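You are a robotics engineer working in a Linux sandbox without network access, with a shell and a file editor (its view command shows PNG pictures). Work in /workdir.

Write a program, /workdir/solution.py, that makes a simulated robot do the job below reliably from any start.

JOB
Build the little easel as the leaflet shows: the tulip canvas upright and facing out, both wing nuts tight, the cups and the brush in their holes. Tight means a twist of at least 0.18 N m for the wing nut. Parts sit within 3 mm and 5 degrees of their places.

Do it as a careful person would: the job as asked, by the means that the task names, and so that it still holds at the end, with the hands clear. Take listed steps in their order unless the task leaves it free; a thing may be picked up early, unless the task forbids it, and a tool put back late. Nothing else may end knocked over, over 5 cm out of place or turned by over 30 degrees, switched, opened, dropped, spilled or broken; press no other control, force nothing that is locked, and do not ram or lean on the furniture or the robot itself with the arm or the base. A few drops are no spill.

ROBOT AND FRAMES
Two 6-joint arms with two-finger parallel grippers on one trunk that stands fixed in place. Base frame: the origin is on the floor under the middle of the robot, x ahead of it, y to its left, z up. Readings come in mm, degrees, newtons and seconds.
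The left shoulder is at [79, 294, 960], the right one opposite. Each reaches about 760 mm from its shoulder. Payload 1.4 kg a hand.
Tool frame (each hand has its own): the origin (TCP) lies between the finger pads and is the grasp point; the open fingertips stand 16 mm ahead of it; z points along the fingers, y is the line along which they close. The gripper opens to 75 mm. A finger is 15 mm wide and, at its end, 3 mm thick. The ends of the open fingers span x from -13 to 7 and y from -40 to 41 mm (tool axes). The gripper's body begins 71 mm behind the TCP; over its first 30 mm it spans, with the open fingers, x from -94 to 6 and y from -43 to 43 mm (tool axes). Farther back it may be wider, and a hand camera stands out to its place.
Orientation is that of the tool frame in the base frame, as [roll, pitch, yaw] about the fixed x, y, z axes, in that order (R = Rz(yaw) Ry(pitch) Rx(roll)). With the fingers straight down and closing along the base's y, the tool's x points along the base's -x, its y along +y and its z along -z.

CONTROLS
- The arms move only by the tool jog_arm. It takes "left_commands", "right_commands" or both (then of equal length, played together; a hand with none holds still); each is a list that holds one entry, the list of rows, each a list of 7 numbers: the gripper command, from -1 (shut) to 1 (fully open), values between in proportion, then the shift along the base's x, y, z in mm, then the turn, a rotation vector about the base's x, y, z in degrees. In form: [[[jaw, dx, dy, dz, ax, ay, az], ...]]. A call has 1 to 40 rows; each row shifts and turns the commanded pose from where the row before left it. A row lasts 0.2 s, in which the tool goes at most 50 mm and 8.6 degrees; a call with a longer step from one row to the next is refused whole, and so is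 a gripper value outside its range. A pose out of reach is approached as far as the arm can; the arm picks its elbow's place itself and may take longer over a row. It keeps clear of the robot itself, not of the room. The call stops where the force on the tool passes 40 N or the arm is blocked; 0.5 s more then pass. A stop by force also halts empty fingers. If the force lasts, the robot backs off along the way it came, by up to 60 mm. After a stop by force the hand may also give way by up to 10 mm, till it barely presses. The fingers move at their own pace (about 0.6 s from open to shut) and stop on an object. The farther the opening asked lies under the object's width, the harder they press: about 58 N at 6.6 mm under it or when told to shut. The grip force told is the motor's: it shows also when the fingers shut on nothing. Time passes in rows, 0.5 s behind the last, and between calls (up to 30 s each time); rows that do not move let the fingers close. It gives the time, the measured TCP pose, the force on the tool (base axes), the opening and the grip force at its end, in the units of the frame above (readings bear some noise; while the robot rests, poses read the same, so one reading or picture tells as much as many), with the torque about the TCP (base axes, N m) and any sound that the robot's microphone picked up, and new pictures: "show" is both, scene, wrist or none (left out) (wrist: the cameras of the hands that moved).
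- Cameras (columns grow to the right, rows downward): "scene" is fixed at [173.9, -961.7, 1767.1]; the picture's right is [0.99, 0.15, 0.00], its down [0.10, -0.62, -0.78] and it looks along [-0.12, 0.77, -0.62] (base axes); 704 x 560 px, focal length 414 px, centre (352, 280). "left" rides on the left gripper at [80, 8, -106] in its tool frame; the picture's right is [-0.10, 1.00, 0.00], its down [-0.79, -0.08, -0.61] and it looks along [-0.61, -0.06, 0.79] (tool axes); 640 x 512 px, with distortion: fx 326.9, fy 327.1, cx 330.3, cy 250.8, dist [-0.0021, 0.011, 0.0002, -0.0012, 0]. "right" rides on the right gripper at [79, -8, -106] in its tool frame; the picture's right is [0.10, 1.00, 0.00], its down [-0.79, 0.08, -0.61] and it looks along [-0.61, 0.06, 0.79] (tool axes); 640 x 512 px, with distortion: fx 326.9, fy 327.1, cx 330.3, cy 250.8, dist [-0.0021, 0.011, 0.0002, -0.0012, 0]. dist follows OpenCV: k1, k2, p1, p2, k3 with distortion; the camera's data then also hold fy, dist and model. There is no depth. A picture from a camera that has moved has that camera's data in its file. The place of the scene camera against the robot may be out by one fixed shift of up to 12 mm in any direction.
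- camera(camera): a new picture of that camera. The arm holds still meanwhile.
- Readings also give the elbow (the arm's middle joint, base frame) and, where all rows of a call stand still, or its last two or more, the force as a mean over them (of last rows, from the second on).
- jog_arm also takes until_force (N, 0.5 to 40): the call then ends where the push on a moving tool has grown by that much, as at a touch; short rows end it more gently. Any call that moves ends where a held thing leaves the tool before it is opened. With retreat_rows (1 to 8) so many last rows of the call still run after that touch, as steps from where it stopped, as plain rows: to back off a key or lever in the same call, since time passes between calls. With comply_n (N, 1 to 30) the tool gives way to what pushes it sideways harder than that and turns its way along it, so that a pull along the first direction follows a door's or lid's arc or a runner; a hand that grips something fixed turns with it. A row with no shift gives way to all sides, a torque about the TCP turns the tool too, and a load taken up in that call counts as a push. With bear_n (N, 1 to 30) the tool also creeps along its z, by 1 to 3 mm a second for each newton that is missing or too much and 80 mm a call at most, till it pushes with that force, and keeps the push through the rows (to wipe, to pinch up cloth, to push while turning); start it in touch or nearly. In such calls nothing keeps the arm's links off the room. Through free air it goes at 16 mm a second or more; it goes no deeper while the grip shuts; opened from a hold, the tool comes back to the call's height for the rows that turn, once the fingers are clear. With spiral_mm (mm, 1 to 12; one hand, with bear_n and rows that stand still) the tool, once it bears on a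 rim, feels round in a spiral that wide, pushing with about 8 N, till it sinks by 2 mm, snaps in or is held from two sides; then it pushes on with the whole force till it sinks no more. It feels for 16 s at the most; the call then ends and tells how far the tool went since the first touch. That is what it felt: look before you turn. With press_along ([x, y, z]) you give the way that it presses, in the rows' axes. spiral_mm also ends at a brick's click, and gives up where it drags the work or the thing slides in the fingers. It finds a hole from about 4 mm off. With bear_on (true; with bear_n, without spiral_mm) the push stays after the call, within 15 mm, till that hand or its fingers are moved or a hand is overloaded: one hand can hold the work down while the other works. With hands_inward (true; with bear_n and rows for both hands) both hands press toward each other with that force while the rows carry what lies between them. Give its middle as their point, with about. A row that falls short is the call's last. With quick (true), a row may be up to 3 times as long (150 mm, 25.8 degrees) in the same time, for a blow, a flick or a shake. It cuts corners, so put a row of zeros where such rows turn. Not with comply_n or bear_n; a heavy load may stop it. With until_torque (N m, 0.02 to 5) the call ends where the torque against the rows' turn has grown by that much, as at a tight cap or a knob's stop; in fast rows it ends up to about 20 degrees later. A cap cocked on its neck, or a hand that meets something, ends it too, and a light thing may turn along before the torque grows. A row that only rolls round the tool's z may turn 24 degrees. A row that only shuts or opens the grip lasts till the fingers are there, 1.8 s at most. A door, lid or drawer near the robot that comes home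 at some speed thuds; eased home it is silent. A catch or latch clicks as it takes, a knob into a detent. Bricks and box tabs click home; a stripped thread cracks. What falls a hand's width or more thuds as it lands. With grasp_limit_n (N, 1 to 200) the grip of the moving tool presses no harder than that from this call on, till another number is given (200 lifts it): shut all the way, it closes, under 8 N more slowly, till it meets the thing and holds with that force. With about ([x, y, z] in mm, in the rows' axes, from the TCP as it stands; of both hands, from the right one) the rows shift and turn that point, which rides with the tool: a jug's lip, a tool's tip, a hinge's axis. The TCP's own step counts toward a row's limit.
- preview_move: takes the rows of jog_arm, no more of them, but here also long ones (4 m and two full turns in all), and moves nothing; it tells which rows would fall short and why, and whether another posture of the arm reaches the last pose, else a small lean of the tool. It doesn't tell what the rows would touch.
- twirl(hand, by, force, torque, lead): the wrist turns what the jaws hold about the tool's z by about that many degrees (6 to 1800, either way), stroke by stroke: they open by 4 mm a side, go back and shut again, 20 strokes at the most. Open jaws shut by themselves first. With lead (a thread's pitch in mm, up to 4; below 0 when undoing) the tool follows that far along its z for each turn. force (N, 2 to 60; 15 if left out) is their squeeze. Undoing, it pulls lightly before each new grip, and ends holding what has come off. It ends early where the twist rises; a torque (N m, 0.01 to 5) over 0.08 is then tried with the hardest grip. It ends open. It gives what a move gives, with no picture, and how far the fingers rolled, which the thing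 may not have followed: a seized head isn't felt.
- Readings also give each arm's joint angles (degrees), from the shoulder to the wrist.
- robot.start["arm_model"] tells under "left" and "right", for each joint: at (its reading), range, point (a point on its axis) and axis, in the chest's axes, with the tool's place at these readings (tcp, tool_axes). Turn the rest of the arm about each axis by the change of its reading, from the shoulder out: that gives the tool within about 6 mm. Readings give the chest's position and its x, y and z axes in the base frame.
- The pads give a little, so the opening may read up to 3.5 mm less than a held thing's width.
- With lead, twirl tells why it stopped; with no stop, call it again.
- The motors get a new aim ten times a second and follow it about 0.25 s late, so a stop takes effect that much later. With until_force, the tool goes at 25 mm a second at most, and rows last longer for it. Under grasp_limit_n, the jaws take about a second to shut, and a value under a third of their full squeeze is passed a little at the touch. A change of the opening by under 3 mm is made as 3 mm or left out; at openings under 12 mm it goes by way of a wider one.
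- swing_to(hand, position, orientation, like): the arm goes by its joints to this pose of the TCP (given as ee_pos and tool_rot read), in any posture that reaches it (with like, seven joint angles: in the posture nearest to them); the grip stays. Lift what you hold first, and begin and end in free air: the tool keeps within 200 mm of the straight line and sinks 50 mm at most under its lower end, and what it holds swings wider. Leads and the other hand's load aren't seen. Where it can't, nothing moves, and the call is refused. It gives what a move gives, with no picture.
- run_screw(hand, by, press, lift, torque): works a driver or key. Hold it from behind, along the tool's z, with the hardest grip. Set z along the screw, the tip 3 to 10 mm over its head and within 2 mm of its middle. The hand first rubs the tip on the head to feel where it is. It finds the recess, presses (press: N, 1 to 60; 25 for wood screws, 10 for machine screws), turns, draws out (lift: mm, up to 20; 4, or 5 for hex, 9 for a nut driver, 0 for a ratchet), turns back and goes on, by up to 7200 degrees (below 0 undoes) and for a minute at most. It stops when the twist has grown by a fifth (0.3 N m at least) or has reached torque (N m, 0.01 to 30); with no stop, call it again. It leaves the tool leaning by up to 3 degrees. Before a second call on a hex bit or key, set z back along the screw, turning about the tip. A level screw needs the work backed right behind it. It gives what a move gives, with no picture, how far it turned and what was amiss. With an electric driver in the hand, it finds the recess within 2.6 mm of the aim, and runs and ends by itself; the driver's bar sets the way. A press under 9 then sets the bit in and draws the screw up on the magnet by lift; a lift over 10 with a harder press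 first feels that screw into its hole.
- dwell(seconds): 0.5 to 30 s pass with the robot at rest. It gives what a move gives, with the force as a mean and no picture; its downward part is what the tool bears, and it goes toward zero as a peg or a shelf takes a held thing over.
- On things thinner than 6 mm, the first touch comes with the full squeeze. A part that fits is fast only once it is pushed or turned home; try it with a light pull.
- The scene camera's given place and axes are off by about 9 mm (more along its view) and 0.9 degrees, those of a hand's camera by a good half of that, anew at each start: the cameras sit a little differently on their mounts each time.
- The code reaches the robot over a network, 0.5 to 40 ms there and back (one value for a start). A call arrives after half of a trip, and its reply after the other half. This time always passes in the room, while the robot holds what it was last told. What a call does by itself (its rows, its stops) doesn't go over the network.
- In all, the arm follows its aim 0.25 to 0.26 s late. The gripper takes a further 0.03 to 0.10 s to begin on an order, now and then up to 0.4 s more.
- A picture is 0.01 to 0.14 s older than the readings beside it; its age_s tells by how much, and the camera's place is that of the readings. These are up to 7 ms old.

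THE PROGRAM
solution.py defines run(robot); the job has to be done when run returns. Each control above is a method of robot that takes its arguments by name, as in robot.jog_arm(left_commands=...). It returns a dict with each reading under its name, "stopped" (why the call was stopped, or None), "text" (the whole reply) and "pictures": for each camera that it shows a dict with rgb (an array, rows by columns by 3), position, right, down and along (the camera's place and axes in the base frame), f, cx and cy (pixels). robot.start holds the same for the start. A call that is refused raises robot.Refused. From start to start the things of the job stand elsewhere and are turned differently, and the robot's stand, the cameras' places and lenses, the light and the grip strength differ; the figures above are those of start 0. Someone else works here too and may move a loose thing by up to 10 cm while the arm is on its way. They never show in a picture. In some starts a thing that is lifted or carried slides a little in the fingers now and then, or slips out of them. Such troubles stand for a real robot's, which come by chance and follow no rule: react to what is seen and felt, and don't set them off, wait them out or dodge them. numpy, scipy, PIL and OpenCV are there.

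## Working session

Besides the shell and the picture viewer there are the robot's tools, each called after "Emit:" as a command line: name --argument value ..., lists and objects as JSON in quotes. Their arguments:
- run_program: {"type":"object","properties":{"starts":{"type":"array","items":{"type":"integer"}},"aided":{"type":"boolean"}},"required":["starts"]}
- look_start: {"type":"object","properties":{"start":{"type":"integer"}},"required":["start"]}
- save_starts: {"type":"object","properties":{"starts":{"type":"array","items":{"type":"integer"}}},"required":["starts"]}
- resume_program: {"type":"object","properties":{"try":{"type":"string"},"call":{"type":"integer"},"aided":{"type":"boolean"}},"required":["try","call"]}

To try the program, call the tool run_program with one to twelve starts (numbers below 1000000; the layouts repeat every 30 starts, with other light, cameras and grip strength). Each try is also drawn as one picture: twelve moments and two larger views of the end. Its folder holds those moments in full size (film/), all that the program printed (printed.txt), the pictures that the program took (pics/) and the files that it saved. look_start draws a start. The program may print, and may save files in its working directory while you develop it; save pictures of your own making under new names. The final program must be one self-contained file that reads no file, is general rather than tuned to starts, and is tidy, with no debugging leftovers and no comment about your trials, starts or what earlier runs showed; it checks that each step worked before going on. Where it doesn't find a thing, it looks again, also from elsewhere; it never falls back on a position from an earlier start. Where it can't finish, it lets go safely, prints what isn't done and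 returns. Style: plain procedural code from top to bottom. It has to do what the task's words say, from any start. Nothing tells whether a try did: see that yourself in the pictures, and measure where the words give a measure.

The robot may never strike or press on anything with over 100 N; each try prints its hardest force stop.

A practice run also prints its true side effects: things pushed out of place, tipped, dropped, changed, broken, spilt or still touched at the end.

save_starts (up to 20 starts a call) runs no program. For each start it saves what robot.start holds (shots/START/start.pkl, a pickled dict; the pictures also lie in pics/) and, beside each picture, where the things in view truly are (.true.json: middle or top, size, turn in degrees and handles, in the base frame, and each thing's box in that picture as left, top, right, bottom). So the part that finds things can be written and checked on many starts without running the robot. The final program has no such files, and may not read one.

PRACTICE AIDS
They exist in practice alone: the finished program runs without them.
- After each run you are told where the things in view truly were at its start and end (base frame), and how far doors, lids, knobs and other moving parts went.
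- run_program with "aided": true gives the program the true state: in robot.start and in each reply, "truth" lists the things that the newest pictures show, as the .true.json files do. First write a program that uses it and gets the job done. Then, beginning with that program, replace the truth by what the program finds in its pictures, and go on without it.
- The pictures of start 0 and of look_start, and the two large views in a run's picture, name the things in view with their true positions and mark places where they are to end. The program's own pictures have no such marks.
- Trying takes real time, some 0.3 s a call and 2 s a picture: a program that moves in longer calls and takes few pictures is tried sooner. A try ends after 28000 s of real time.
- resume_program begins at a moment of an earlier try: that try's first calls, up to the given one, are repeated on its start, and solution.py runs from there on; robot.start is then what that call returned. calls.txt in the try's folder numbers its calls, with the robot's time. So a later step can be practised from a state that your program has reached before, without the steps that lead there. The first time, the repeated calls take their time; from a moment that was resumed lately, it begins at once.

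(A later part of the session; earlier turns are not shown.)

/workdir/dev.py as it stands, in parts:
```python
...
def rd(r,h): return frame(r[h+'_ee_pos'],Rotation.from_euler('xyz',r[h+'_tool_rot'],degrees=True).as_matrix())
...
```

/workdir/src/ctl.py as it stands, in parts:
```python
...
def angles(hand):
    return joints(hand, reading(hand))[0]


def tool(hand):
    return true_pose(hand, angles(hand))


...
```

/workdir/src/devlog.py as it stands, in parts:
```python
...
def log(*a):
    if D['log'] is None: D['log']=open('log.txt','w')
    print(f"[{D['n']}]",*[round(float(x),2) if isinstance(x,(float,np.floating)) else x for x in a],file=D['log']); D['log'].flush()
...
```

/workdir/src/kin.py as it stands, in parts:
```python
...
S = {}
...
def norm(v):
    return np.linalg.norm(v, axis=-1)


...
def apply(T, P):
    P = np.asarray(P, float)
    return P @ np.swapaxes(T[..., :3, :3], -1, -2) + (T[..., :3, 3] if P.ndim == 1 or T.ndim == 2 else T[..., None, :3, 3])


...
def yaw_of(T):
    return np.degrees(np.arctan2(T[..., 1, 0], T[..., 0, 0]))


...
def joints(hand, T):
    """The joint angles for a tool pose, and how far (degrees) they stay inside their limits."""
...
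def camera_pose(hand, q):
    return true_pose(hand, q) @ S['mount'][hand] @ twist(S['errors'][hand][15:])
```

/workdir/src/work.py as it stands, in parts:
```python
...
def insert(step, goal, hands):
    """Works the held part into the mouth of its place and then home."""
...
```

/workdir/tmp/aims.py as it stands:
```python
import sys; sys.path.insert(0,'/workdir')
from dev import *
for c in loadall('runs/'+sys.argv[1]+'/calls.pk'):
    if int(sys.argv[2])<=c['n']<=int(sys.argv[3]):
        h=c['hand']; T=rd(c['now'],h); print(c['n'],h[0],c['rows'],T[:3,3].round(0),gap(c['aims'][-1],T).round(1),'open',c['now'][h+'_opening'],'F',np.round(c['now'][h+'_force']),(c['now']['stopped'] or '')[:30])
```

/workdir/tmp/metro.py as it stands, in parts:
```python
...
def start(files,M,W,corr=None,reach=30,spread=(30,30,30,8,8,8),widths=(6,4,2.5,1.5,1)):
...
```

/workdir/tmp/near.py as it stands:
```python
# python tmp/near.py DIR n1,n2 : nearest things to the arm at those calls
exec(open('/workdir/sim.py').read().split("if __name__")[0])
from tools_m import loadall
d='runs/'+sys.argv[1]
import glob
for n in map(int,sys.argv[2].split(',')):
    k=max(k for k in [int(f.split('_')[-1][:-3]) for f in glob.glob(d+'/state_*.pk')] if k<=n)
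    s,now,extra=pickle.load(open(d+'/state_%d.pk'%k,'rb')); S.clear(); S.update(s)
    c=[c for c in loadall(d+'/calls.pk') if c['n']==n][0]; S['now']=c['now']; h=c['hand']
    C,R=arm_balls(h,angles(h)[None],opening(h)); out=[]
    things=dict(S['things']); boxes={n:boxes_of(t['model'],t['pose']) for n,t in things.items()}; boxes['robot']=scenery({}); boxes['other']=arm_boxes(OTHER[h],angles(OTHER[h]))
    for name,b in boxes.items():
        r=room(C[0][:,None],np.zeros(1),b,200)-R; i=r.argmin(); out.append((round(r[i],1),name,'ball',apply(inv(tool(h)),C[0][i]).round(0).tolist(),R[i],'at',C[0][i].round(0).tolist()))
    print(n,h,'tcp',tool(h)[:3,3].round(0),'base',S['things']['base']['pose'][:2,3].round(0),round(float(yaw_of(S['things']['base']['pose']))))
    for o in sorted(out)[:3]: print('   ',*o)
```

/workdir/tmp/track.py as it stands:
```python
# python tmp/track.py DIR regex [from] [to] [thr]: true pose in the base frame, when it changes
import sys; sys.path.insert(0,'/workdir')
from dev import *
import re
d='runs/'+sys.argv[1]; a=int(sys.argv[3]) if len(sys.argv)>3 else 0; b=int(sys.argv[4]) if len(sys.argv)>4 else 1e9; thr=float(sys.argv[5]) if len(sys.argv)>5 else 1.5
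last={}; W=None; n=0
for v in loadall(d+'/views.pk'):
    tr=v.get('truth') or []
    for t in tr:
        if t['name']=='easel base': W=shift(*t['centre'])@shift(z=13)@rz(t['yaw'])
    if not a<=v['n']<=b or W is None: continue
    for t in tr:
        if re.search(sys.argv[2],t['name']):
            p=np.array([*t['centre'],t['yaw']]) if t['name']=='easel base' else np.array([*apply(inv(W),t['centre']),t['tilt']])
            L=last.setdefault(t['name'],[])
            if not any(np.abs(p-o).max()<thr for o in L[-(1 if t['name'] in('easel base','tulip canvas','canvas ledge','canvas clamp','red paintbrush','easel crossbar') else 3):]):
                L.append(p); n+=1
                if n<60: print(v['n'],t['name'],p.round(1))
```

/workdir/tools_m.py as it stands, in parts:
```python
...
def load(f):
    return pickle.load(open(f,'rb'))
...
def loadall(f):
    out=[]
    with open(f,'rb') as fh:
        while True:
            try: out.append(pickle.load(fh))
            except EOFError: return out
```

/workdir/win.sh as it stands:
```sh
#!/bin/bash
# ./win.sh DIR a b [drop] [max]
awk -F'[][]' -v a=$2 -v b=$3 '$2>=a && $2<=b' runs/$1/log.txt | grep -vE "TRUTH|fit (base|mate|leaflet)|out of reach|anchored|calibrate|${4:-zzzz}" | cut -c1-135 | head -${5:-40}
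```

```bash
cd /workdir && grep -n "Q_LOW\s*=\|Q_HIGH\s*=\|Q_LOW,\s*Q_HIGH\s*=\|STIFFNESS\s*=" src/*.py; cat > tmp/qs.py <<'E'
import sys; sys.path.insert(0,'/workdir')
from dev import *
import re
for c in loadall('runs/'+sys.argv[1]+'/calls.pk'):
    if int(sys.argv[2])<=c['n']<=int(sys.argv[3]):
        h=c['hand']; T=rd(c['now'],h); m=re.search(r'\(row \d+: ([^(;]*)',c['now']['text'])
        print(c['n'],h[0],c['rows'],T[:3,3].round(0),'aim',joints(h,c['aims'][-1])[0].round(0),'q',joints(h,T)[0].round(0),'F',np.round(c['now'][h+'_force']),(c['now']['stopped'] or '')[:30],m.group(1) if m else '')
E
python tmp/qs.py 043_start119 107 215 | head -64 | awk 'NR<=22 || NR%3==0' | cut -c1-170; python - <<'E'
import pickle
s=pickle.load(open('/workdir/shots/0/start.pkl','rb'))
print([j['range'] for j in s['arm_model']['right']['joints']] if 'joints' in s['arm_model']['right'] else s['arm_model']['right'].keys())
E
```

```text
src/kin.py:17:Q_LOW = np.array([-148.0, -88.0, 2.0, -88.0, 2.0, -118.0])
src/kin.py:18:Q_HIGH = np.array([173.0, 118.0, 175.0, 88.0, 178.0, 118.0])
src/kin.py:19:STIFFNESS = np.array([1.4, 1.4, 1.4, 0.175, 0.175, 0.175])
107 r 29 [646. -84. 837.] aim [ 12.  65.  56.  23.  49. -43.] q [ 12.  75.  27.  45.  48. -45.] F [-4.  0. -1.]  
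109 r 4 [643. -92. 838.] aim [ 10.  68.  36.  45.  47. -47.] q [ 11.  75.  25.  49.  48. -46.] F [-3. -0. -2.]  joint 3 at its end 
111 r 16 [647. -91. 831.] aim [ 15.  63.  57.  23.  59. -35.] q [ 12.  76.  25.  47.  50. -44.] F [-8. -0. -4.]  joint 3 at its end 
114 r 4 [648. -97. 838.] aim [  9.  67.  40.  42.  49. -47.] q [ 11.  76.  24.  49.  50. -45.] F [2. 1. 0.]  joint 3 at its end 
116 r 6 [646. -92. 828.] aim [ 11.  72.  40.  38.  44. -53.] q [ 11.  76.  27.  46.  47. -49.] F [-4.  0. -2.]  joint 3 at its end 
119 r 4 [ 641. -122.  831.] aim [  9.  70.  36.  45.  46. -52.] q [  8.  76.  25.  53.  46. -53.] F [ 6. -0.  2.]  
120 r 9 [639. -88. 813.] aim [ 14.  68.  45.  35.  53. -45.] q [ 13.  77.  26.  48.  52. -47.] F [ 1. -0. -0.]  
122 r 2 [643. -85. 794.] aim [ 14.  71.  43.  33.  54. -44.] q [ 13.  79.  27.  45.  53. -46.] F [2. 0. 3.]  
123 r 2 [644. -85. 772.] aim [ 14.  73.  44.  30.  54. -44.] q [ 13.  81.  27.  42.  53. -45.] F [ 3. -0.  2.]  
124 r 1 [646. -85. 774.] aim [ 14.  72.  45.  29.  54. -43.] q [ 13.  81.  26.  42.  53. -45.] F [-1. -0. -2.]  
125 r 1 [646. -83. 776.] aim [ 14.  71.  46.  28.  54. -43.] q [ 14.  81.  27.  42.  54. -45.] F [-2. -0. -1.]  
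126 r 1 [646. -83. 776.] aim [ 14.  71.  47.  26.  55. -43.] q [ 13.  81.  26.  42.  53. -45.] F [-0. -1. -0.]  
127 r 1 [650. -83. 780.] aim [ 14.  70.  48.  25.  55. -42.] q [ 13.  81.  26.  42.  54. -44.] F [-1. -1. -1.]  
128 r 1 [651. -83. 785.] aim [ 14.  69.  49.  24.  55. -42.] q [ 13.  80.  27.  41.  54. -44.] F [-2. -0. -1.]  
129 r 2 [651. -83. 784.] aim [ 14.  69.  49.  24.  55. -42.] q [ 13.  80.  27.  41.  54. -44.] F [-2. -1. -1.]  
130 r 3 [651. -83. 785.] aim [ 14.  69.  49.  24.  55. -42.] q [ 13.  80.  27.  41.  54. -44.] F [-2. -0. -0.]  
131 r 6 [647. -94. 806.] aim [ 12.  74.  33.  42.  53. -45.] q [ 13.  77.  27.  45.  53. -45.] F [-1.  1. -2.]  
132 r 39 [ 615. -121.  839.] aim [12. 55. 59. 45. 86. 95.] q [12. 72. 25. 69. 86. 93.] F [ 2.  1. -0.]  
134 r 32 [642. -85. 810.] aim [ 17.  67.  46.  32.  70. -27.] q [ 17.  76.  25.  47.  70. -26.] F [3. 0. 1.]  
136 r 2 [643. -83. 795.] aim [ 17.  68.  48.  28.  70. -26.] q [ 17.  78.  25.  45.  69. -27.] F [3. 1. 2.]  
137 r 2 [644. -82. 771.] aim [ 17.  70.  49.  26.  70. -26.] q [ 17.  80.  26.  42.  69. -27.] F [3. 1. 1.]  
138 r 1 [645. -79. 773.] aim [ 17.  69.  50.  25.  70. -26.] q [ 17.  80.  26.  42.  69. -27.] F [-0. -0. -0.]  
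140 r 1 [646. -79. 775.] aim [ 17.  68.  52.  22.  71. -25.] q [ 17.  80.  26.  42.  70. -26.] F [ 1. -0.  0.]  
143 r 2 [653. -78. 788.] aim [ 17.  66.  54.  20.  71. -25.] q [ 17.  79.  26.  41.  70. -26.] F [ 1. -1.  0.]  
146 r 30 [ 485. -605.  988.] aim [-44.  -2. 101.  70.  86. -15.] q [-36.  53.  26.  76.  85.  -8.] F [ 0.  0. -0.] stopped in row 30 (right hand) 
155 r 15 [ 536. -504.  989.] aim [ 13.  43.  58.  56.  80. -55.] q [-23.  55.  22.  80.  86. -19.] F [-2. -0. -0.]  joint 4 at its end 
162 r 2 [643. -88. 790.] aim [ 11.  75.  39.  35.  45. -51.] q [ 11.  80.  26.  44.  44. -52.] F [2. 1. 1.]  
165 r 1 [645. -88. 772.] aim [ 11.  75.  42.  31.  45. -50.] q [ 11.  83.  26.  42.  44. -52.] F [ 0.  0. -0.]  
168 r 1 [652. -87. 782.] aim [ 11.  72.  45.  27.  45. -49.] q [ 11.  82.  26.  41.  45. -52.] F [-2. -1. -1.]  
171 r 5 [647. -99. 802.] aim [ 10.  76.  32.  42.  44. -53.] q [ 10.  79.  27.  45.  44. -53.] F [-1.  0. -1.]  
176 r 2 [650. -85. 812.] aim [ 16.  62.  63.  13.  66. -25.] q [ 15.  76.  27.  43.  65. -27.] F [0. 0. 1.]  
179 r 1 [652. -78. 774.] aim [ 16.  63.  66.   8.  67. -23.] q [ 16.  81.  26.  40.  65. -27.] F [-1. -1.  0.]  
182 r 1 [657. -77. 791.] aim [ 16.  60.  69.   4.  68. -21.] q [ 16.  79.  27.  39.  66. -24.] F [-3. -2. -2.]  
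185 r 8 [651. -85. 813.] aim [ 15.  72.  34.  38.  66. -25.] q [ 15.  76.  26.  43.  66. -25.] F [-0.  0. -2.]  
189 l 40 [584.  32. 886.] aim [  35.   47.   72.   29.  103. -106.] q [  35.   46.   74.   28.  103. -105.] F [-2.  1. -0.]  
193 l 2 [249. 479. 998.] aim [-43.  -2. 101.  71.  88. -13.] q [-43.  -2. 101.  71.  88. -13.] F [1. 1. 0.]  
dict_keys(['at', 'range', 'point', 'axis', 'slides', 'tcp', 'tool_axes'])Exception ignored on flushing sys.stdout:
BrokenPipeError: [Errno 32] Broken pipe
```

```bash
cd /workdir && python - <<'E'
import sys; sys.path.insert(0,'/workdir')
from dev import *
import re
for c in loadall('runs/043_start119/calls.pk'):
    if c['n'] in (100,102,104,105,107,109,146,149,152,155,158,186,188,196,200) or 98<c['n']<107:
        h=c['hand']; print(c['n'],h[0],c['rows'],'from',joints(h,c['aims'][0])[0].round(0),'aim',joints(h,c['aims'][-1])[0].round(0),c['now'][h+'_joint angles'])
n=0
for d in sorted(glob.glob('runs/04[0-3]_*')):
    if not os.path.exists(d+'/calls.pk'): continue
    f=[c['n'] for c in loadall(d+'/calls.pk') if c['now'][c['hand']+'_joint angles'][3]<14]
    if f: print(d,len(f),f[0],f[-1])
E
```

```text
99 l 24 from [ 40.  49.  58.  85. 105. 102.] aim [-43.  -2. 101.  71.  88. -13.] [-42.8, -1.8, 0.0, 101.5, 71.2, 88.1, -12.4]
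100 r 26 from [-44.  -2. 102.  70.  86. -15.] aim [ 42.  17. 151. -48.  81.   7.] [42.2, 17.4, 0.0, 150.9, -47.4, 80.9, 7.0]
102 r 27 from [ 42.  17. 151. -48.  81.   7.] aim [ 63.  39.  81.  52. 122. 111.] [63.2, 38.6, 0.0, 81.1, 51.7, 121.6, 110.4]
104 r 40 from [ 63.  39.  81.  52. 122. 111.] aim [ 27.  62.  48.  79.  46. -87.] [27.4, 62.1, 0.0, 47.5, 79.4, 46.4, -87.1]
105 r 6 from [ 27.  62.  48.  79.  46. -87.] aim [  24.   64.   44.   82.   39. -106.] [24.0, 64.7, 0.0, 43.3, 82.8, 39.4, -105.7]
107 r 29 from [  24.   64.   44.   82.   39. -106.] aim [ 12.  65.  56.  23.  49. -43.] [12.2, 87.7, 0.0, 0.6, 59.0, 48.1, -45.1]
109 r 4 from [ 12.  75.  27.  45.  48. -45.] aim [ 10.  68.  36.  45.  47. -47.] [11.4, 86.5, 0.0, 2.4, 60.4, 47.8, -46.4]
146 r 30 from [ 17.  72.  33.  41.  70. -27.] aim [-44.  -2. 101.  70.  86. -15.] [-36.5, 64.8, 0.0, 2.0, 88.1, 85.3, -8.0]
149 r 23 from [-36.  53.  25.  76.  85.  -8.] aim [ 21.  45.  55.  58.  93. -45.] [-25.2, 64.2, 0.0, 4.9, 86.7, 86.6, -15.4]
152 r 18 from [-25.  55.  22.  78.  87. -15.] aim [-44.  -2. 101.  70.  86. -15.] [-26.3, 61.9, 0.0, 6.3, 88.1, 86.5, -15.4]
155 r 15 from [-26.  55.  20.  81.  86. -15.] aim [ 13.  43.  58.  56.  80. -55.] [-23.0, 62.9, 0.0, 5.6, 88.1, 85.9, -18.7]
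158 r 26 from [-23.  54.  24.  79.  86. -19.] aim [ 33.  69.  36.  40. 101. -17.] [33.4, 85.5, 0.0, 1.3, 60.1, 100.7, -16.6]
186 r 38 from [ 15.  72.  34.  38.  66. -25.] aim [ 6. 41. 92. 24. 65. 78.] [6.2, 85.5, 0.0, 1.9, 88.8, 63.7, 65.9]
188 r 25 from [ 6. 74. 25. 77. 64. 66.] aim [-44.  -2. 101.  70.  86. -15.] [-43.8, -1.9, 0.0, 101.0, 70.5, 85.7, -14.4]
196 r 2 from [ 16.  70.  38.  40.  64. -37.] aim [ 16.  72.  39.  37.  64. -36.] [15.8, 71.3, 0.0, 40.8, 35.9, 64.0, -35.9]
200 r 1 from [ 16.  75.  41.  33.  64. -36.] aim [ 16.  75.  41.  33.  64. -36.] [16.1, 74.3, 0.0, 41.4, 32.7, 64.2, -35.8]
runs/043_start119 58 107 186
```

```bash
cd /workdir && python lg.py 043_start102 "FIT washer" "anchored|pushed|locate" 26; python tmp/track.py 043_start102 "washer" 440 560 1.5 | head -20; echo; python lg.py 043_start107 "FIT upright" "anchored|pushed|locate|placed|twisted|home" 50
```

```text
[449] === FIT washer 2 right 4.65
[458] gripped washer 2 11.5 57.5 [-0.95 -0.32  0.35]
[459] TROUBLE the fingers missed the washer 2 
[464] === FIT washer 1 right 5.24
[473] gripped washer 1 17.2 58.0 [0.31 0.65 0.15]
[486] entered? -1.84 -8.29
[497] home? True [ 0.69 -0.82  3.64] 1.0
[502] placed washer 1 right 0.84 95 0.64 [ 0.14  0.17 -0.46] 0.5
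[502] === FIT washer 2 right 14.21
[513] gripped washer 2 0.0 44.7 [ 4.55 -0.19  5.66]
[514] TROUBLE the fingers missed the washer 2 
[517] === FIT washer 2 right 14.65
[527] gripped washer 2 0.0 44.1 [0.95 0.33 2.54]
[528] TROUBLE the fingers missed the washer 2 
[531] === FIT washer 2 right 16.47
[541] gripped washer 2 17.2 58.0 [1.63 2.09 2.18]
[553] entered? -9.94
[556] home? True [0.88 3.72 0.11] 1.0
[561] easel moved [ 2.39 -1.96 -0.2 ]
[561] placed washer 2 right 0.75 94 0.76 [-0.52  1.17  0.18] 1.25
[561] === FIT nut 2 left 3.5
[572] gripped nut 2 12.9 57.3 [-0.04 -1.15  0.95]
[577] easel moved [-0.26  2.79  0.03]
[583] entered? -3.34
[585] caught? 5.8
[589] wrench [1.02 1.7 ] [285   0]
449 washer [274.9 120.8  -9.    0. ]
449 washer [319.9 121.6  -9.    0. ]
462 washer [282.7 248.  -25.    0. ]
477 washer [-59.6  33.  211.    1. ]
481 washer [-58.6  32.  191.    1. ]
489 washer [-53.6  34.1 190.    0. ]
496 washer [-54.6  35.1 177.    1. ]
502 washer [-55.6  34.  173.    0. ]
505 washer [282.7 248.  -25.    0. ]
517 washer [284.6 257.  -25.    0. ]
531 washer [279.5 260.9 -25.    0. ]
533 washer [-55.6  34.  173.    0. ]
545 washer [ 48.4  32.9 207.    1. ]
549 washer [ 51.4  32.9 192.    1. ]
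555 washer [ 54.4  36.  175.    1. ]
556 washer [-54.6  34.1 173.    0. ]

[183] === FIT upright 1 left 1.87
[193] gripped upright 1 15.2 56.1 [-0.21  0.55 -0.39]
[207] entered? -0.28 -7.89
[224] === MOVE upright 2 left 21.0 0.0 [-24.08  -2.89   0.  ]
[227] TROUBLE the upright 2 is not where it was 
[231] === MOVE upright 2 left 7.78 0.0 [23.99  0.78  0.  ]
   (0 strokes, 0 tighten, 1 reach; last: [233] !! left (row 23: the arm would meet the robot's body; short by 7)
[234] stopped off [32.75 15.18 15.62  1.33 -2.38  6.74]
[235] TROUBLE the left arm was stopped on its way 
[236] === MOVE upright 2 left 7.68 0.0 [23.99  0.78  0.  ]
[247] === MOVE upright 2 left 5.88 0.0 [337.84 352.01]
   (0 strokes, 0 tighten, 1 reach; last: [248] !! left (row 16: the arm would meet the robot's body; short by 3)
[249] stopped off [-0.04  7.73 -1.89  1.15  2.64  5.82]
[250] TROUBLE the left arm was stopped on its way 
[251] === MOVE upright 2 right 6.36 0.0 [197.3  227.24]
   (0 strokes, 0 tighten, 1 reach; last: [253] !! right (row 25: the arm would meet the robot's body; short by )
[254] stopped off [ 1.45  3.8  29.36  0.29  0.29 -0.03]
[255] TROUBLE the right arm was stopped on its way 
[256] === MOVE upright 2 left 6.38 0.0 [336.86 331.03]
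   (0 strokes, 0 tighten, 1 reach; last: [258] !! left (row 21: the arm would meet the robot's body; short by 7)
[259] stopped off [ 9.15  5.1   5.72 -0.59 -0.01  2.46]
[260] TROUBLE the left arm was stopped on its way 
[261] === MOVE upright 2 left 6.61 0.0 [342.   191.89]
[268] gripped upright 2 14.9 56.2 [-0.16  0.43 -0.38]
[274] === FIT upright 2 left 1.27
[281] gripped upright 2 15.2 56.4 [ 0.9   0.29 -0.4 ]
[292] entered? -7.41
[300] === MOVE peg 2 right 10.81 0.0 [363.59 201.69]
[310] gripped peg 2 12.9 56.1 [ 0.48  0.01 -0.83]
[316] === FIT peg 2 left 4.26
[326] gripped peg 2 12.9 56.3 [-0.14 -0.73 -0.25]
[337] entered? -4.34
[349] easel moved [1.94 1.73 0.09]
[353] easel moved [-2.26 -2.05 -0.34]
[357] entered? -5.25
[361] easel moved [2.15 1.94 0.31]
[366] pinch [2.84  inf]
[371] pinched 41.2 54.0 [-1.17 -0.5   1.04 -0.19 -0.32  0.2 ]
[376] pinched 37.6 54.1 [ 1.92  0.17  0.2  -0.32  0.17  1.35]
[379] pinched 40.9 55.8 [ 0.15 -1.68  1.76 -0.15 -0.03 -0.04]
[382] easel moved [-1.6   1.82 -0.86]
[382] === MOVE peg 1 right 9.74 0.0 [309.56 160.76]
[391] gripped peg 1 12.9 56.4 [-0.52  0.6  -0.1 ]
[399] === FIT peg 1 right 4.56
[400] stopped off [ 6.3   1.84 17.45  0.13 -2.25 -0.37]
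[401] TROUBLE the right arm was stopped on its way 
[402] === FIT peg 1 right 6.69
[408] !! right stopped in row 1 (right hand): the arm was blocked (hand on something outside); the commanded pose is now the measu
[410] !! right stopped in row 4 (right hand): the arm was blocked (hand on something outside); the commanded pose is now the measu
[413] !! right stopped in row 1 (right hand): the force on the tool passed its limit at 64 N (the readings are from after the stop
```

```bash
cd /workdir && ./win.sh 043_start107 391 420 "locate" 22; python tmp/qs.py 043_start107 392 417 | cut -c1-150;  python tmp/near.py 043_start107 400,403 2>&1 | cut -c1-150; ./win.sh 043_start102 449 459
```

```text
[391] gripped peg 1 12.9 56.4 [-0.52  0.6  -0.1 ]
[392] lifted [-2.2   0.1  -0.38  0.01  0.32 -0.15]
[396]   settle [0.59 0.46 3.53] [0.08 0.25 0.54]
[399] === FIT peg 1 right 4.56
[400] stopped off [ 6.3   1.84 17.45  0.13 -2.25 -0.37]
[401] TROUBLE the right arm was stopped on its way 
[402] === FIT peg 1 right 6.69
[404]   fit peg 1 n 141 sup 0.82 [-3.79  1.32  1.95  0.02 -0.04  0.48]
[408] !! right stopped in row 1 (right hand): the arm was blocked (hand on something outside); the commanded pose is now the measured o
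[409]   settle [16.04  0.64 37.4 ] [20.91  0.98 34.9 ] [36.73 -2.63 33.65]
[410] !! right stopped in row 4 (right hand): the arm was blocked (hand on something outside); the commanded pose is now the measured o
[413] !! right stopped in row 1 (right hand): the force on the tool passed its limit at 64 N (the readings are from after the stop); th
[414]   settle [39.02 -6.3  35.62] [37.12 14.97 32.09] [19.88 12.55  3.57]
[415] gripped peg 1 0.0 38.3 [20.08 12.55  3.87]
[416] TROUBLE the fingers missed the peg 1 
392 r 6 [ 246. -272.  801.] aim [  1.  14. 136.  37.  87.  22.] q [  1.  14. 137.  37.  87.  22.] F [ 1.  1. -1.]  
393 r 40 [312. 165. 815.] aim [54. 64. 46. 67. 82. 93.] q [54. 64. 46. 66. 82. 93.] F [3. 5. 0.]  
394 r 2 [308. 159. 803.] aim [54. 64. 48. 66. 82. 93.] q [54. 64. 48. 66. 82. 93.] F [-4. -7.  0.]  
395 r 4 [310. 160. 769.] aim [54. 67. 51. 60. 82. 93.] q [54. 67. 51. 60. 82. 93.] F [-5. -7.  1.]  
396 r 1 [310. 160. 766.] aim [54. 68. 51. 60. 82. 93.] q [54. 67. 51. 59. 82. 93.] F [-2. -2. -0.]  
397 r 3 [310. 160. 761.] aim [54. 68. 51. 59. 82. 93.] q [54. 68. 52. 58. 82. 93.] F [-3. -3.  2.]  
398 r 3 [310. 160. 761.] aim [54. 68. 51. 59. 82. 93.] q [54. 68. 51. 59. 82. 93.] F [-1. -0.  0.]  
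399 r 6 [308. 157. 799.] aim [54. 64. 48. 66. 82. 93.] q [54. 65. 48. 66. 82. 93.] F [-0. -0. -1.]  
400 r 32 [325. 158. 821.] aim [ 50.  64.  52.  61.  42. -90.] q [ 50.  62.  51.  62.  44. -89.] F [1. 2. 6.]  
402 r 4 [324. 156. 847.] aim [ 50.  61.  46.  68.  44. -89.] q [ 50.  61.  48.  67.  44. -90.] F [-2. -3. -2.]  
403 r 6 [323. 158. 815.] aim [ 51.  64.  52.  61.  46. -89.] q [ 51.  62.  52.  61.  47. -88.] F [2. 2. 5.]  
405 r 2 [324. 158. 810.] aim [ 52.  65.  53.  58.  46. -89.] q [ 52.  62.  52.  60.  48. -88.] F [2. 3. 9.]  
406 r 2 [331. 159. 805.] aim [ 52.  67.  54.  55.  46. -89.] q [ 52.  63.  52.  58.  50. -87.] F [-1. -2. 14.]  
407 r 1 [335. 159. 802.] aim [ 52.  68.  55.  54.  45. -90.] q [ 51.  63.  52.  57.  51. -88.] F [-6. -7. 15.]  
408 r 1 [350. 156. 803.] aim [ 52.  69.  56.  53.  44. -90.] q [ 51.  62.  54.  55.  53. -88.] F [1. 1. 1.] stopped in row 1 (right hand): 
410 r 4 [353. 153. 800.] aim [ 52.  70.  57.  52.  43. -91.] q [ 51.  62.  54.  55.  55. -88.] F [2. 1. 1.] stopped in row 4 (right hand): 
412 r 4 [351. 174. 795.] aim [ 52.  71.  57.  52.  42. -91.] q [ 52.  64.  52.  52.  53. -91.] F [-1. -6. 19.]  
413 r 1 [334. 171. 765.] aim [ 52.  72.  58.  53.  41. -90.] q [ 51.  68.  53.  51.  47. -92.] F [ 1.  1. -0.] stopped in row 1 (right hand): 
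415 r 2 [335. 171. 765.] aim [ 51.  68.  53.  51.  47. -92.] q [ 51.  68.  53.  52.  47. -92.] F [-0.  0. -0.]  
416 r 3 [335. 171. 765.] aim [ 51.  68.  53.  51.  47. -92.] q [ 51.  68.  53.  52.  47. -92.] F [-0. -0. -0.]  
417 r 4 [334. 169. 790.] aim [ 51.  65.  51.  56.  47. -92.] q [ 51.  65.  51.  56.  47. -92.] F [-2. -1. -0.]  
400 right tcp [332. 148. 819.] base [ 392. -120.] -72
    12.0 canvas ball [84.0, -9.0, -114.0] 14.0 at [442.0, 60.0, 837.0]
    55.5 peg 1 ball [4.0, 39.0, 14.0] 1.5 at [300.0, 125.0, 805.0]
    66.0 stand ball [84.0, -9.0, -114.0] 14.0 at [442.0, 60.0, 837.0]
403 right tcp [330. 147. 814.] base [ 392. -120.] -72
    15.0 canvas ball [84.0, -9.0, -114.0] 14.0 at [439.0, 60.0, 838.0]
    51.5 peg 1 ball [4.0, 39.0, 14.0] 1.5 at [298.0, 124.0, 800.0]
    66.0 base ball [84.0, -9.0, -114.0] 14.0 at [439.0, 60.0, 838.0]
[449]   fit placed crossbar n 117 sup 0.85 [  1.    -0.05   0.05   0.96   0.47 179.49]
[449] placed crossbar right 0.43 117 0.85 [ 1.   -0.05  0.05] 0.47
[449] === FIT washer 2 right 4.65
[452]   fit washer 2 n 98 sup 0.89 [-0.5  -1.65 -1.28  0.01  0.08  0.  ]
[456]   settle [-1.49  3.16  4.24] [-0.15  2.04  2.01] [-1.22  0.62 -0.03]
[457]   settle [-0.1   0.23  0.31]
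[458] gripped washer 2 11.5 57.5 [-0.95 -0.32  0.35]
[459] TROUBLE the fingers missed the washer 2 
```

```bash
cd /workdir && python - <<'E'
import sys; sys.path.insert(0,'/workdir')
exec(open('/workdir/sim.py').read().split("if __name__")[0])
from tools_m import loadall
d='runs/043_start107'
s,now,extra=pickle.load(open(d+'/state_402.pk','rb')); S.clear(); S.update(s)
for n,t in S['things'].items(): print(n,t['pose'][:3,3].round(0),round(float(yaw_of(t['pose']))),end='; ')
print()
last=None
for v in loadall(d+'/views.pk'):
    for t in v.get('truth') or []:
        if 'tulip' in t['name'] and (t['centre'],t['tilt'])!=last and v['n']<560: last=(t['centre'],t['tilt']); print(v['n'],t['centre'],t['yaw'],t['tilt'])
for c in loadall(d+'/calls.pk'):
    if c['n'] in (400,403,405,406,407,408):
        S['now']=c['now']; print(c['n'],camera_pose('right',angles('right'))[:3,3].round(0),apply(tool('right'),(87,-8,-115)).round(0),tool('right')[:3,:3].T.round(2).tolist())
E
ls runs/043_start107/film | head -3; grep -n "def gripper" -A22 src/models.py | cut -c1-170
```

```text
leaflet [ 617. -284.  740.] -91; ledge [ 389. -537.  740.] 83; rack [ 467. -380.  740.] 0; brush [ 467. -380.  744.] 0; washer 1 [ 467. -435.  756.] 0; washer 2 [ 467. -480.  756.] 0; crossbar [ 293. -460.  740.] 79; stand [475.  60. 740.] -90; canvas [475.  60. 745.] -90; cup 1 [ 324. -338.  740.] 150; cup 2 [ 204. -140.  740.] 75; nut 1 [ 230. -354.  740.] 105; clamp [421. 331. 740.] 62; nut 2 [241. 114. 740.] 92; base [ 392. -120.  766.] -72; peg 1 [310. 161. 747.] 48; 
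4 [475.0, 60.0, 790.0] -90.0 0
386 [467.0, 65.0, 790.0] -90.0 12
421 [482.0, 85.0, 790.0] -90.0 11
400 [434.  66. 836.] [443.  58. 836.] [[0.52, -0.45, -0.72], [-0.67, -0.74, -0.03], [-0.52, 0.5, -0.69]]
403 [431.  66. 836.] [440.  57. 836.] [[0.54, -0.48, -0.69], [-0.67, -0.74, -0.02], [-0.5, 0.48, -0.72]]
405 [431.  66. 834.] [440.  58. 835.] [[0.56, -0.49, -0.67], [-0.67, -0.74, -0.02], [-0.49, 0.47, -0.74]]
406 [436.  67. 833.] [445.  58. 834.] [[0.57, -0.5, -0.65], [-0.68, -0.73, -0.04], [-0.46, 0.47, -0.76]]
407 [441.  67. 832.] [449.  58. 833.] [[0.59, -0.49, -0.64], [-0.68, -0.74, -0.06], [-0.44, 0.47, -0.76]]
408 [452.  63. 838.] [461.  54. 840.] [[0.62, -0.5, -0.6], [-0.68, -0.73, -0.1], [-0.39, 0.47, -0.79]]
00_0s.png
01_40s.png
02_129s.png
22:def gripper(opening):
23-    """The hand as convex bodies in the tool frame."""
24-    levels = [(16, -5, 3), (-11, -30, 7.6), (-35, -51.5, 17.5), (-48, -66, 23), (-62, -94, 25), (-76, -94, 25)]
25-    solids = []
26-    for s in (-1, 1):
27-        for pair in zip(levels, levels[1:]):
28-            solids.append(solid([(x, s * (opening / 2 + y), z) for z, back, thick in pair for x in (back, 5.6) for y in (0, thick)]))
29-    solids += block(-94, 6, -44, 44, -100, -62.5)['solids'] + block(-90, -12, -32, 32, -200, -100)['solids']
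30-    return {'solids': solids}
31-
32-
33-@functools.lru_cache(200)
34-def bulky(opening, hand):
35-    """The hand with its camera and wrist, as it hides things from the other camera."""
36-    y = 8 * SIDE[hand]
37-    extra = block(68, 108, y - 18, y + 18, -138, -92)['solids'] + block(-12, 70, y - 14, y + 14, -136, -108)['solids']
38-    return {'solids': gripper(opening)['solids'] + extra + block(-130, 0, -45, 45, -290, -135)['solids'], 'margin': 1.2}
39-
40-
41-POSTS = (-55.0, 55.0)
42-BASE = shape(4, block(-125, 125, -80, 80, -23, 0), *[window(x - 6.25, x + 6.25, 28.75, 41.25, 0) for x in POSTS],
43-             ring((-45, -50, 0), 17.5), ring((45, -50, 0), 17.5), ring((103, -48, 0), 5.55))
44-UPRIGHT = shape(2, block(-5.7, 5.7, -5.8, 5.8, -18, 0), block(-7.7, 7.7, -23.7, 23.7, 0.2, 7.6), block(-7.8, 7.8, -7.8, 7.8, 0.2, 159.9),
```

```bash
cd /workdir && python - <<'E'
import re,glob,numpy as np
for d in sorted(glob.glob('runs/043_*')):
    L=open(d+'/log.txt').read().split('\n'); o=[]; big=[]
    for i,l in enumerate(L):
        if ' settle ' in l and not L[i+1].count('slid ['):
            v=np.array([[float(x) for x in a.split()] for a in re.findall(r'\[([^\]]*)\]',l)[1:]]); n=np.linalg.norm(v,axis=1); o.append(n[0])
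            if n.max()>6.5: big.append('%s:%s'%(l.split(']')[0][1:],'/'.join('%.0f'%x for x in n)))
    if o: print(d[9:],len(o),np.percentile(o,[50,90,97]).round(1),big[:12])
E
./win.sh 043_start118 112 126 "locate" 14;  python tmp/near.py 043_start118 119 | cut -c1-140
```

```text
start102 147 [1.6 3.8 5.7] ['175:7/3/2', '509:7/2/2']
start107 160 [1.8 4.1 8.6] ['336:7/3/2', '409:41/41/50', '414:53/51/24', '485:10/6', '1135:9/5/2', '1146:7/4', '1166:8/4/3', '1176:9/2']
start110 38 [2.1 4.3 5. ] []
start116 40 [2.5 3.4 3.8] []
start118 146 [1.7 5.6 6.6] ['251:8/8/7', '315:7/4', '896:8/9', '901:7/6/5', '928:7/4/2']
start119 166 [ 1.7  4.3 10. ] ['67:10/10/9', '125:7/9/11', '128:16/21/26', '139:7/9/11', '142:15/22/31', '165:4/6/7', '168:12/19/24', '179:45/16/17', '182:19/26/36']
start91 139 [1.6 3.4 3.9] []
start95 47 [ 2.3  8.6 11.8] ['313:21/14', '323:12/9', '347:7/5', '352:11/6', '385:8/3', '394:9/2', '399:9/1', '408:9/2']
start98 293 [ 3.3 15.  17. ] ['510:7/2/1', '521:7/3/1', '995:17/16', '1003:17/17/17', '1011:15/15', '1019:16/16/16', '1027:15/15', '1035:17/17/17', '1043:15/15', '1051:16/16/16', '1059:15/15', '1067:17/17/17']
[115]   settle [ 1.32 -1.93  1.22] [ 0.76 -1.52  1.12] [ 0.56 -1.33  1.13]
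[116] pushed along [59.49 -6.79  0.  ] [58.35 -7.87  0.92 -0.17  0.15  0.01]
[119] !! left stopped in row 7 (left hand): the arm was blocked (hand on something outside); the commanded pose is now the measured one
[120] stopped off [  1.21  54.67 -50.53  32.15  69.77 149.77]
[123] stopped off [  3.77  76.15 -49.39  -6.33  28.65 118.79]
119 left tcp [228. 426. 790.] base [404. 156.] -71
    -6.0 robot ball [-41.0, 46.0, -35.0] 9.0 at [170.0, 442.0, 829.0]
    -2.5 upright 1 ball [-4.0, -39.0, 15.0] 1.5 at [245.0, 439.0, 754.0]
    100.0 clamp ball [-3.0, -47.0, -35.0] 9.0 at [252.0, 479.0, 783.0]
```

```bash
cd /workdir && python lg.py 043_start95 "FIT peg" "anchored|pushed|locate|home" 40; python tmp/track.py 043_start95 "easel base" 100 900 3 | head -20
```

```text
[204] === FIT peg 1 left 4.77
[212] gripped peg 1 13.0 55.1 [-0.06  0.08  0.28]
[223] entered? -0.84 -3.14
[236] twisted 2.5 5.55 [-13.58  -4.95   0.47]
[240] slid in the hand 0.48 0.89 [ 1.66  0.05 -3.77  0.02  4.55  0.01]
[240] twisted 3 8.27 [-11.18  -3.23  -1.61]
[245] placed peg 1 left 0.93 120 0.76 [ -1.19 -14.98   0.57] 1.29
[245] pinch [3.27  inf]
[249] placed peg 1 left 0.68 80 0.91 [ -0.12 -11.12  -0.46] 0.46
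[252] pinched 41.2 55.5 [-0.03 -0.53  0.11  0.14  0.12 -0.02]
[256] pinched 38.2 54.4 [ 0.14  0.67 -0.93 -0.19  0.61  0.77]
[259] pinched 41.2 54.2 [ 1.11 -0.93  0.54  0.15 -0.13 -0.18]
[262] easel moved [-0.29  3.76  0.24]
[262] placed peg 1 left 0.73 61 0.84 [ 0.52 -0.49 -0.13] 0.32
[262] === MOVE peg 2 left 9.06 0.0 [277.97 482.81]
[272] gripped peg 2 13.0 55.0 [ 0.53 -2.76  2.34]
[279] === FIT peg 2 left 4.45
[286] gripped peg 2 13.0 54.8 [0.03 0.33 0.44]
[290] easel moved [ 0.18 -3.28  0.06]
[295] entered? -4.72
[298] twisted 2.5 8.41 [-10.95  -3.84  -1.37]
[303] placed peg 2 left 0.74 131 0.63 [ -0.24 -19.13   0.43] 0.47
[303] pinch [inf 3.4]
[306] placed peg 2 right 0.74 96 0.68 [  0.19 -14.99  -0.55] 0.54
[309] pinched 41.2 52.7 [-1.88 -0.37  1.38 -0.76  0.87 -0.19]
[314] pinched 24.6 0.1 [ 1.   -6.8  -8.69 -1.38  1.47 -1.23]
[317] pinched 25.8 0.0 [-70.53 -14.12  -3.7   -9.99  23.09  -1.68]
[320] easel moved [-3.16  4.42  2.01]
[320] placed peg 2 right 0.65 80 0.59 [ 0.2  -5.39 -1.69] 1.14
[324] pinched 26.0 0.3 [ -7.32  -4.07 -10.08  -1.22   1.86   0.22]
[327] pinched 26.2 0.1 [-2.48 -2.49 -5.33 -0.96  0.89 -0.23]
[330] placed peg 2 right 0.63 84 0.51 [ 0.56 -6.07  0.65] 2.37
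[332] placed peg 2 left 0.0 0 0.0 [ 0.2  -5.39 -1.69] 0.0
[333] placed peg 2 right 0.27 86 0.57 [ 0.17 -5.82 -3.61] 1.92
[333] pinch [ inf 3.65]
[335] placed peg 2 right 0.37 98 0.51 [ 0.99  4.31 -1.65] 0.06
[339] pinched 25.6 0.1 [-0.67  0.07 -0.88 -0.23  0.33  0.06]
[342] pinched 26.2 0.1 [ 3.28 -1.6   3.69 -0.19 -0.25 -0.3 ]
[345] placed peg 2 right 0.46 82 0.71 [  0.27 -11.86  -2.64] 0.94
[348] pinched 24.8 0.0 [-1.3  -1.12 -4.28 -0.36  0.31 -0.03]
101 easel base [418. 193. 753. -72.]
320 easel base [404. 204. 753. -70.]
330 easel base [444. 216. 753. -56.]
345 easel base [449. 219. 753. -53.]
359 easel base [449. 225. 753. -53.]
```

```bash
cd /workdir && python tmp/qs.py 043_start95 303 330 | cut -c1-150; python tmp/aims.py 043_start95 307 318 | cut -c1-100; python tmp/near.py 043_start95 310,311,312,313,314 | cut -c1-130; python -c "
import pickle;s=pickle.load(open('/workdir/runs/043_start95/state_300.pk','rb')) if 0 else None"; ls runs/043_start95 | grep state | tr '\n' ' '
```

```text
304 l 27 [ 239.  499. 1006.] aim [-47.  -6. 104.  66.  87. -17.] q [-47.  -6. 104.  66.  87. -17.] F [1. 1. 0.]  
305 r 34 [468. 115. 806.] aim [ 33.  64.  62.  25.  31. -62.] q [ 33.  64.  62.  25.  31. -62.] F [1. 0. 2.]  
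307 r 3 [457. 140. 791.] aim [ 36.  67.  60.  20.  32. -57.] q [ 36.  66.  61.  20.  32. -57.] F [ 1. -0.  1.]  
308 r 1 [456. 139. 788.] aim [ 36.  67.  60.  20.  32. -58.] q [ 36.  67.  60.  20.  33. -57.] F [-2. -2.  0.]  
309 r 17 [460. 140. 789.] aim [ 36.  68.  57.  22.  32. -58.] q [ 36.  68.  57.  24.  33. -57.] F [-2. -2.  2.]  
310 r 3 [462. 142. 788.] aim [ 36.  68.  57.  22.  32. -58.] q [ 36.  68.  57.  22.  33. -57.] F [ 0. -0.  1.]  
311 r 1 [462. 142. 788.] aim [ 36.  69.  57.  23.  32. -58.] q [ 36.  68.  57.  22.  33. -57.] F [-0.  0.  0.]  
312 r 9 [469. 147. 801.] aim [ 41.  55.  94. -29.  60. -21.] q [ 41.  54.  93. -31.  61. -22.] F [1. 0. 1.]  
313 r 1 [465. 145. 796.] aim [ 41.  56.  94. -28.  60. -20.] q [ 41.  54.  93. -30.  61. -20.] F [-0.  0.  1.]  
314 r 17 [461. 134. 776.] aim [ 41.  56.  94. -28.  60. -20.] q [ 41.  56.  94. -28.  61. -20.] F [-1. -3.  2.]  
315 r 3 [457. 136. 777.] aim [ 41.  56.  94. -28.  60. -20.] q [ 41.  56.  94. -28.  60. -20.] F [-0.  0.  2.]  
316 r 9 [395. 126. 791.] aim [ 36.  70.  56.  24.  32. -57.] q [ 37.  68.  58.  36.  26. -45.] F [-11.  -3.  11.]  
317 r 17 [394. 127. 785.] aim [ 36.  70.  56.  24.  32. -57.] q [ 38.  68.  57.  37.  29. -46.] F [-13.  -2.  10.]  
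318 r 3 [393. 128. 791.] aim [ 36.  70.  56.  24.  32. -57.] q [ 38.  68.  57.  38.  26. -47.] F [-12.  -4.  10.]  
319 r 3 [386. 122. 796.] aim [ 33.  66.  60.  28.  30. -61.] q [ 37.  66.  60.  38.  24. -52.] F [-9.  7.  5.]  
321 r 4 [389. 127. 792.] aim [ 37.  71.  54.  27.  31. -59.] q [ 38.  69.  56.  40.  25. -49.] F [-21. -12.  11.]  
322 r 9 [446. 148. 776.] aim [ 42.  56.  94. -27.  59. -21.] q [ 42.  56.  93. -27.  58. -21.] F [1. 2. 1.]  
323 r 1 [451. 145. 777.] aim [ 42.  56.  94. -28.  60. -21.] q [ 42.  56.  93. -28.  59. -21.] F [ 0. -0.  0.]  
324 r 17 [448. 144. 775.] aim [ 42.  56.  93. -28.  60. -21.] q [ 42.  56.  93. -27.  59. -21.] F [-0. -1. -0.]  
325 r 3 [452. 143. 775.] aim [ 42.  56.  93. -28.  60. -21.] q [ 42.  56.  93. -28.  60. -21.] F [-0.  0.  0.]  
326 r 9 [444. 142. 783.] aim [ 37.  71.  53.  27.  32. -60.] q [ 37.  71.  52.  31.  31. -60.] F [ 2. -0.  0.]  
327 r 17 [458. 146. 784.] aim [ 37.  71.  53.  27.  32. -60.] q [ 37.  71.  52.  27.  32. -60.] F [0. 1. 1.]  
328 r 3 [451. 144. 783.] aim [ 37.  71.  53.  27.  32. -60.] q [ 37.  71.  52.  29.  31. -60.] F [-1. -0.  1.]  
329 r 3 [462. 120. 793.] aim [ 34.  67.  56.  31.  31. -64.] q [ 34.  68.  55.  31.  31. -64.] F [ 5.  2. -1.]  
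307 r 3 [457. 140. 791.] [ 0.2  1.1  3.5  0.3 -0.1 -0.1] open 74.5 F [ 1. -0.  1.] 
308 r 1 [456. 139. 788.] [-0.   1.2  2.3  0.1 -0.1 -0.1] open 74.5 F [-2. -2.  0.] 
309 r 17 [460. 140. 789.] [-1.8  0.2  3.2 -0.6  0.8 -0.2] open 41.2 F [-2. -2.  2.] 
310 r 3 [462. 142. 788.] [ 0.   1.9  2.4  0.  -0.  -0.3] open 68.2 F [ 0. -0.  1.] 
311 r 1 [462. 142. 788.] [-0.8  1.6  2.4  0.  -0.  -0.3] open 68.2 F [-0.  0.  0.] 
312 r 9 [469. 147. 801.] [10.1  7.4 18.8  1.6 -4.2  0.4] open 68.2 F [1. 0. 1.] 
313 r 1 [465. 145. 796.] [11.2  8.7 22.1  2.1 -3.4 -0.2] open 68.2 F [-0.  0.  1.] 
314 r 17 [461. 134. 776.] [ 9.4 -0.3  7.2  0.1 -1.3 -1.2] open 24.6 F [-1. -3.  2.] 
315 r 3 [457. 136. 777.] [ 5.9  2.5  8.3  0.5 -1.1 -0.3] open 67.6 F [-0.  0.  2.] 
316 r 9 [395. 126. 791.] [-61.   -9.   16.3  -6.8  21.6  -1.5] open 67.4 F [-11.  -3.  11.] 
317 r 17 [394. 127. 785.] [-62.3  -8.5  10.   -8.7  20.2  -1.6] open 25.8 F [-13.  -2.  10.] 
318 r 3 [393. 128. 791.] [-63.2  -7.9  16.1  -6.7  21.6  -0.6] open 67.6 F [-12.  -4.  10.] 
310 right tcp [458. 141. 788.] base [418. 193.] -72
    4.5 base ball [4.0, -36.0, 14.0] 1.5 at [489.0, 163.0, 780.0]
    5.5 peg 2 ball [-4.0, 36.0, 15.0] 1.5 at [420.0, 144.0, 782.0]
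    14.0 brush ball [-44.0, 0.0, -166.0] 42.0 at [490.0, 17.0, 903.0]
311 right tcp [458. 141. 788.] base [418. 193.] -72
    4.5 base ball [4.0, -36.0, 14.0] 1.5 at [489.0, 163.0, 780.0]
    5.5 peg 2 ball [-4.0, 36.0, 14.0] 1.5 at [420.0, 144.0, 782.0]
    14.0 brush ball [-44.0, 0.0, -166.0] 42.0 at [490.0, 17.0, 903.0]
312 right tcp [464. 147. 804.] base [418. 193.] -72
    3.2 peg 2 ball [2.0, 38.0, -10.0] 3.8 at [425.0, 147.0, 802.0]
    10.0 rack ball [83.0, -5.0, -114.0] 14.0 at [438.0, 12.0, 772.0]
    16.2 base ball [-25.0, -38.0, -10.0] 3.8 at [497.0, 138.0, 835.0]
313 right tcp [459. 145. 799.] base [418. 193.] -72
    4.2 peg 2 ball [2.0, 38.0, -10.0] 3.8 at [420.0, 145.0, 799.0]
    11.0 rack ball [83.0, -5.0, -114.0] 14.0 at [430.0, 10.0, 769.0]
    14.2 base ball [-17.0, -37.0, 0.0] 2.8 at [496.0, 142.0, 817.0]
314 right tcp [456. 134. 779.] base [418. 193.] -72
    -5.8 peg 2 ball [-7.0, 15.0, -0.0] 2.8 at [442.0, 141.0, 784.0]
    -1.5 base ball [4.0, 14.0, 15.0] 1.5 at [446.0, 148.0, 768.0]
    8.0 rack ball [83.0, -5.0, -114.0] 14.0 at [423.0, -1.0, 755.0]
state_101.pk state_116.pk state_131.pk state_145.pk state_146.pk state_157.pk state_159.pk state_162.pk state_163.pk state_175.pk state_189.pk state_190.pk state_204.pk state_218.pk state_244.pk state_262.pk state_279.pk state_290.pk state_302.pk state_330.pk state_331.pk state_359.pk state_360.pk state_420.pk state_421.pk state_434.pk state_435.pk state_436.pk state_437.pk state_438.pk state_439.pk state_44.pk state_63.pk state_82.pk 
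```

```bash
cd /workdir && python lg.py 043_start110 "" "anchored|locate|home|gripped|placed|pinch|twisted|entered" 40 | cut -c1-125; python - <<'E'
import sys; sys.path.insert(0,'/workdir')
from dev import *
last={}
for v in loadall('runs/043_start110/views.pk'):
    for t in v.get('truth') or []:
        if 'ledge' in t['name'] and 'canvas' in t['name'] and (t['centre'],t['yaw'])!=last: last=(t['centre'],t['yaw']); print(v['n'],t['centre'],t['yaw'],t['tilt'])
E
```

```text
[44] tulips {-1: [0.0, np.float32(0.05458493), np.float32(0.049485426), np.float32(0.032308754), np.float32(0.057632495)], 1:
 [ 858.  518.]]
[44] slide plan 10.35 [514.24 -87.62 464.63 -83.2  415.   -80.  ] ['cup 2', 'peg 1'] [('right', 31, np.float64(2.4))]
[44] === MOVE cup 2 right 5.29 0.0 [ 399.99 -552.82]
[59] slide plan 7.35 [514.24 -87.62 464.63 -83.2  415.   -80.  ] ['peg 1'] [('right', 31, np.float64(2.4))]
[59] === MOVE peg 1 right 8.63 0.0 [ 477.82 -406.96]
[71] slide plan 4.35 [514.24 -87.62 464.63 -83.2  415.   -80.  ] [] [('right', 31, np.float64(2.4))]
[85] slid [ 6.44  0.04  5.2   0.59 -1.4  -0.82]
[102] === MOVE nut 2 right 12.51 -25 [ 494.19 -550.96]
[118] === FIT upright 1 left 1.41
[143] pushed 2.5 -0.38 [-0.64  0.51 -0.38] [0.12 0.2  0.29] [-3.1, 2.7, 3.4]
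[149] === FIT upright 2 left 1.45
[174] pushed 2.5 -0.27 [-0.88 -0.33 -0.27] [-0.07  0.28 -0.01] [-0.4, 0.4, 2.5]
[180] === FIT peg 1 right 4.16
[235] easel moved [-0.44  3.44  0.6 ]
[235] === MOVE canvas left 30.15 0.0 [356.07 269.35]
[253] === MOVE peg 2 left 17.47 -35 [278.12 110.  ]
[272] === FIT peg 2 right 4.28
[286] easel moved [-0.13 -4.02 -0.45]
[323] easel moved [ 1.61 -2.52 -0.13]
[323] === MOVE ledge right 7.73 0.0 [ 91.64 -30.62   0.  ]
[328] pushed along [ 91.64 -30.62   0.  ] [ 94.78 -28.82   3.95   0.04  -0.67  -0.23]
[333] === MOVE ledge left inf 0.0 None
[333] TROUBLE the ledge is out of reach 
[334] === MOVE ledge left inf 0.0 None
[334] TROUBLE the ledge is out of reach 
[335] === MOVE ledge left inf 0.0 None
[335] TROUBLE the ledge is out of reach 
[336] === MOVE ledge left inf 0.0 None
[336] TROUBLE the ledge is out of reach 
[337] === MOVE ledge left inf 0.0 None
[337] TROUBLE the ledge is out of reach 
[338] === MOVE ledge left inf 0.0 None
[338] TROUBLE the ledge is out of reach 
[339] === MOVE ledge left inf 0.0 None
[339] TROUBLE the ledge is out of reach 
[340] === MOVE ledge left inf 0.0 None
[340] TROUBLE the ledge is out of reach 
[340] === MOVE ledge left inf 0.0 None
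[340] TROUBLE the ledge is out of reach 
4 [675.0, -395.0, 753.0] 77.0 0
333 [743.0, -426.0, 753.0] 59.0 0
```

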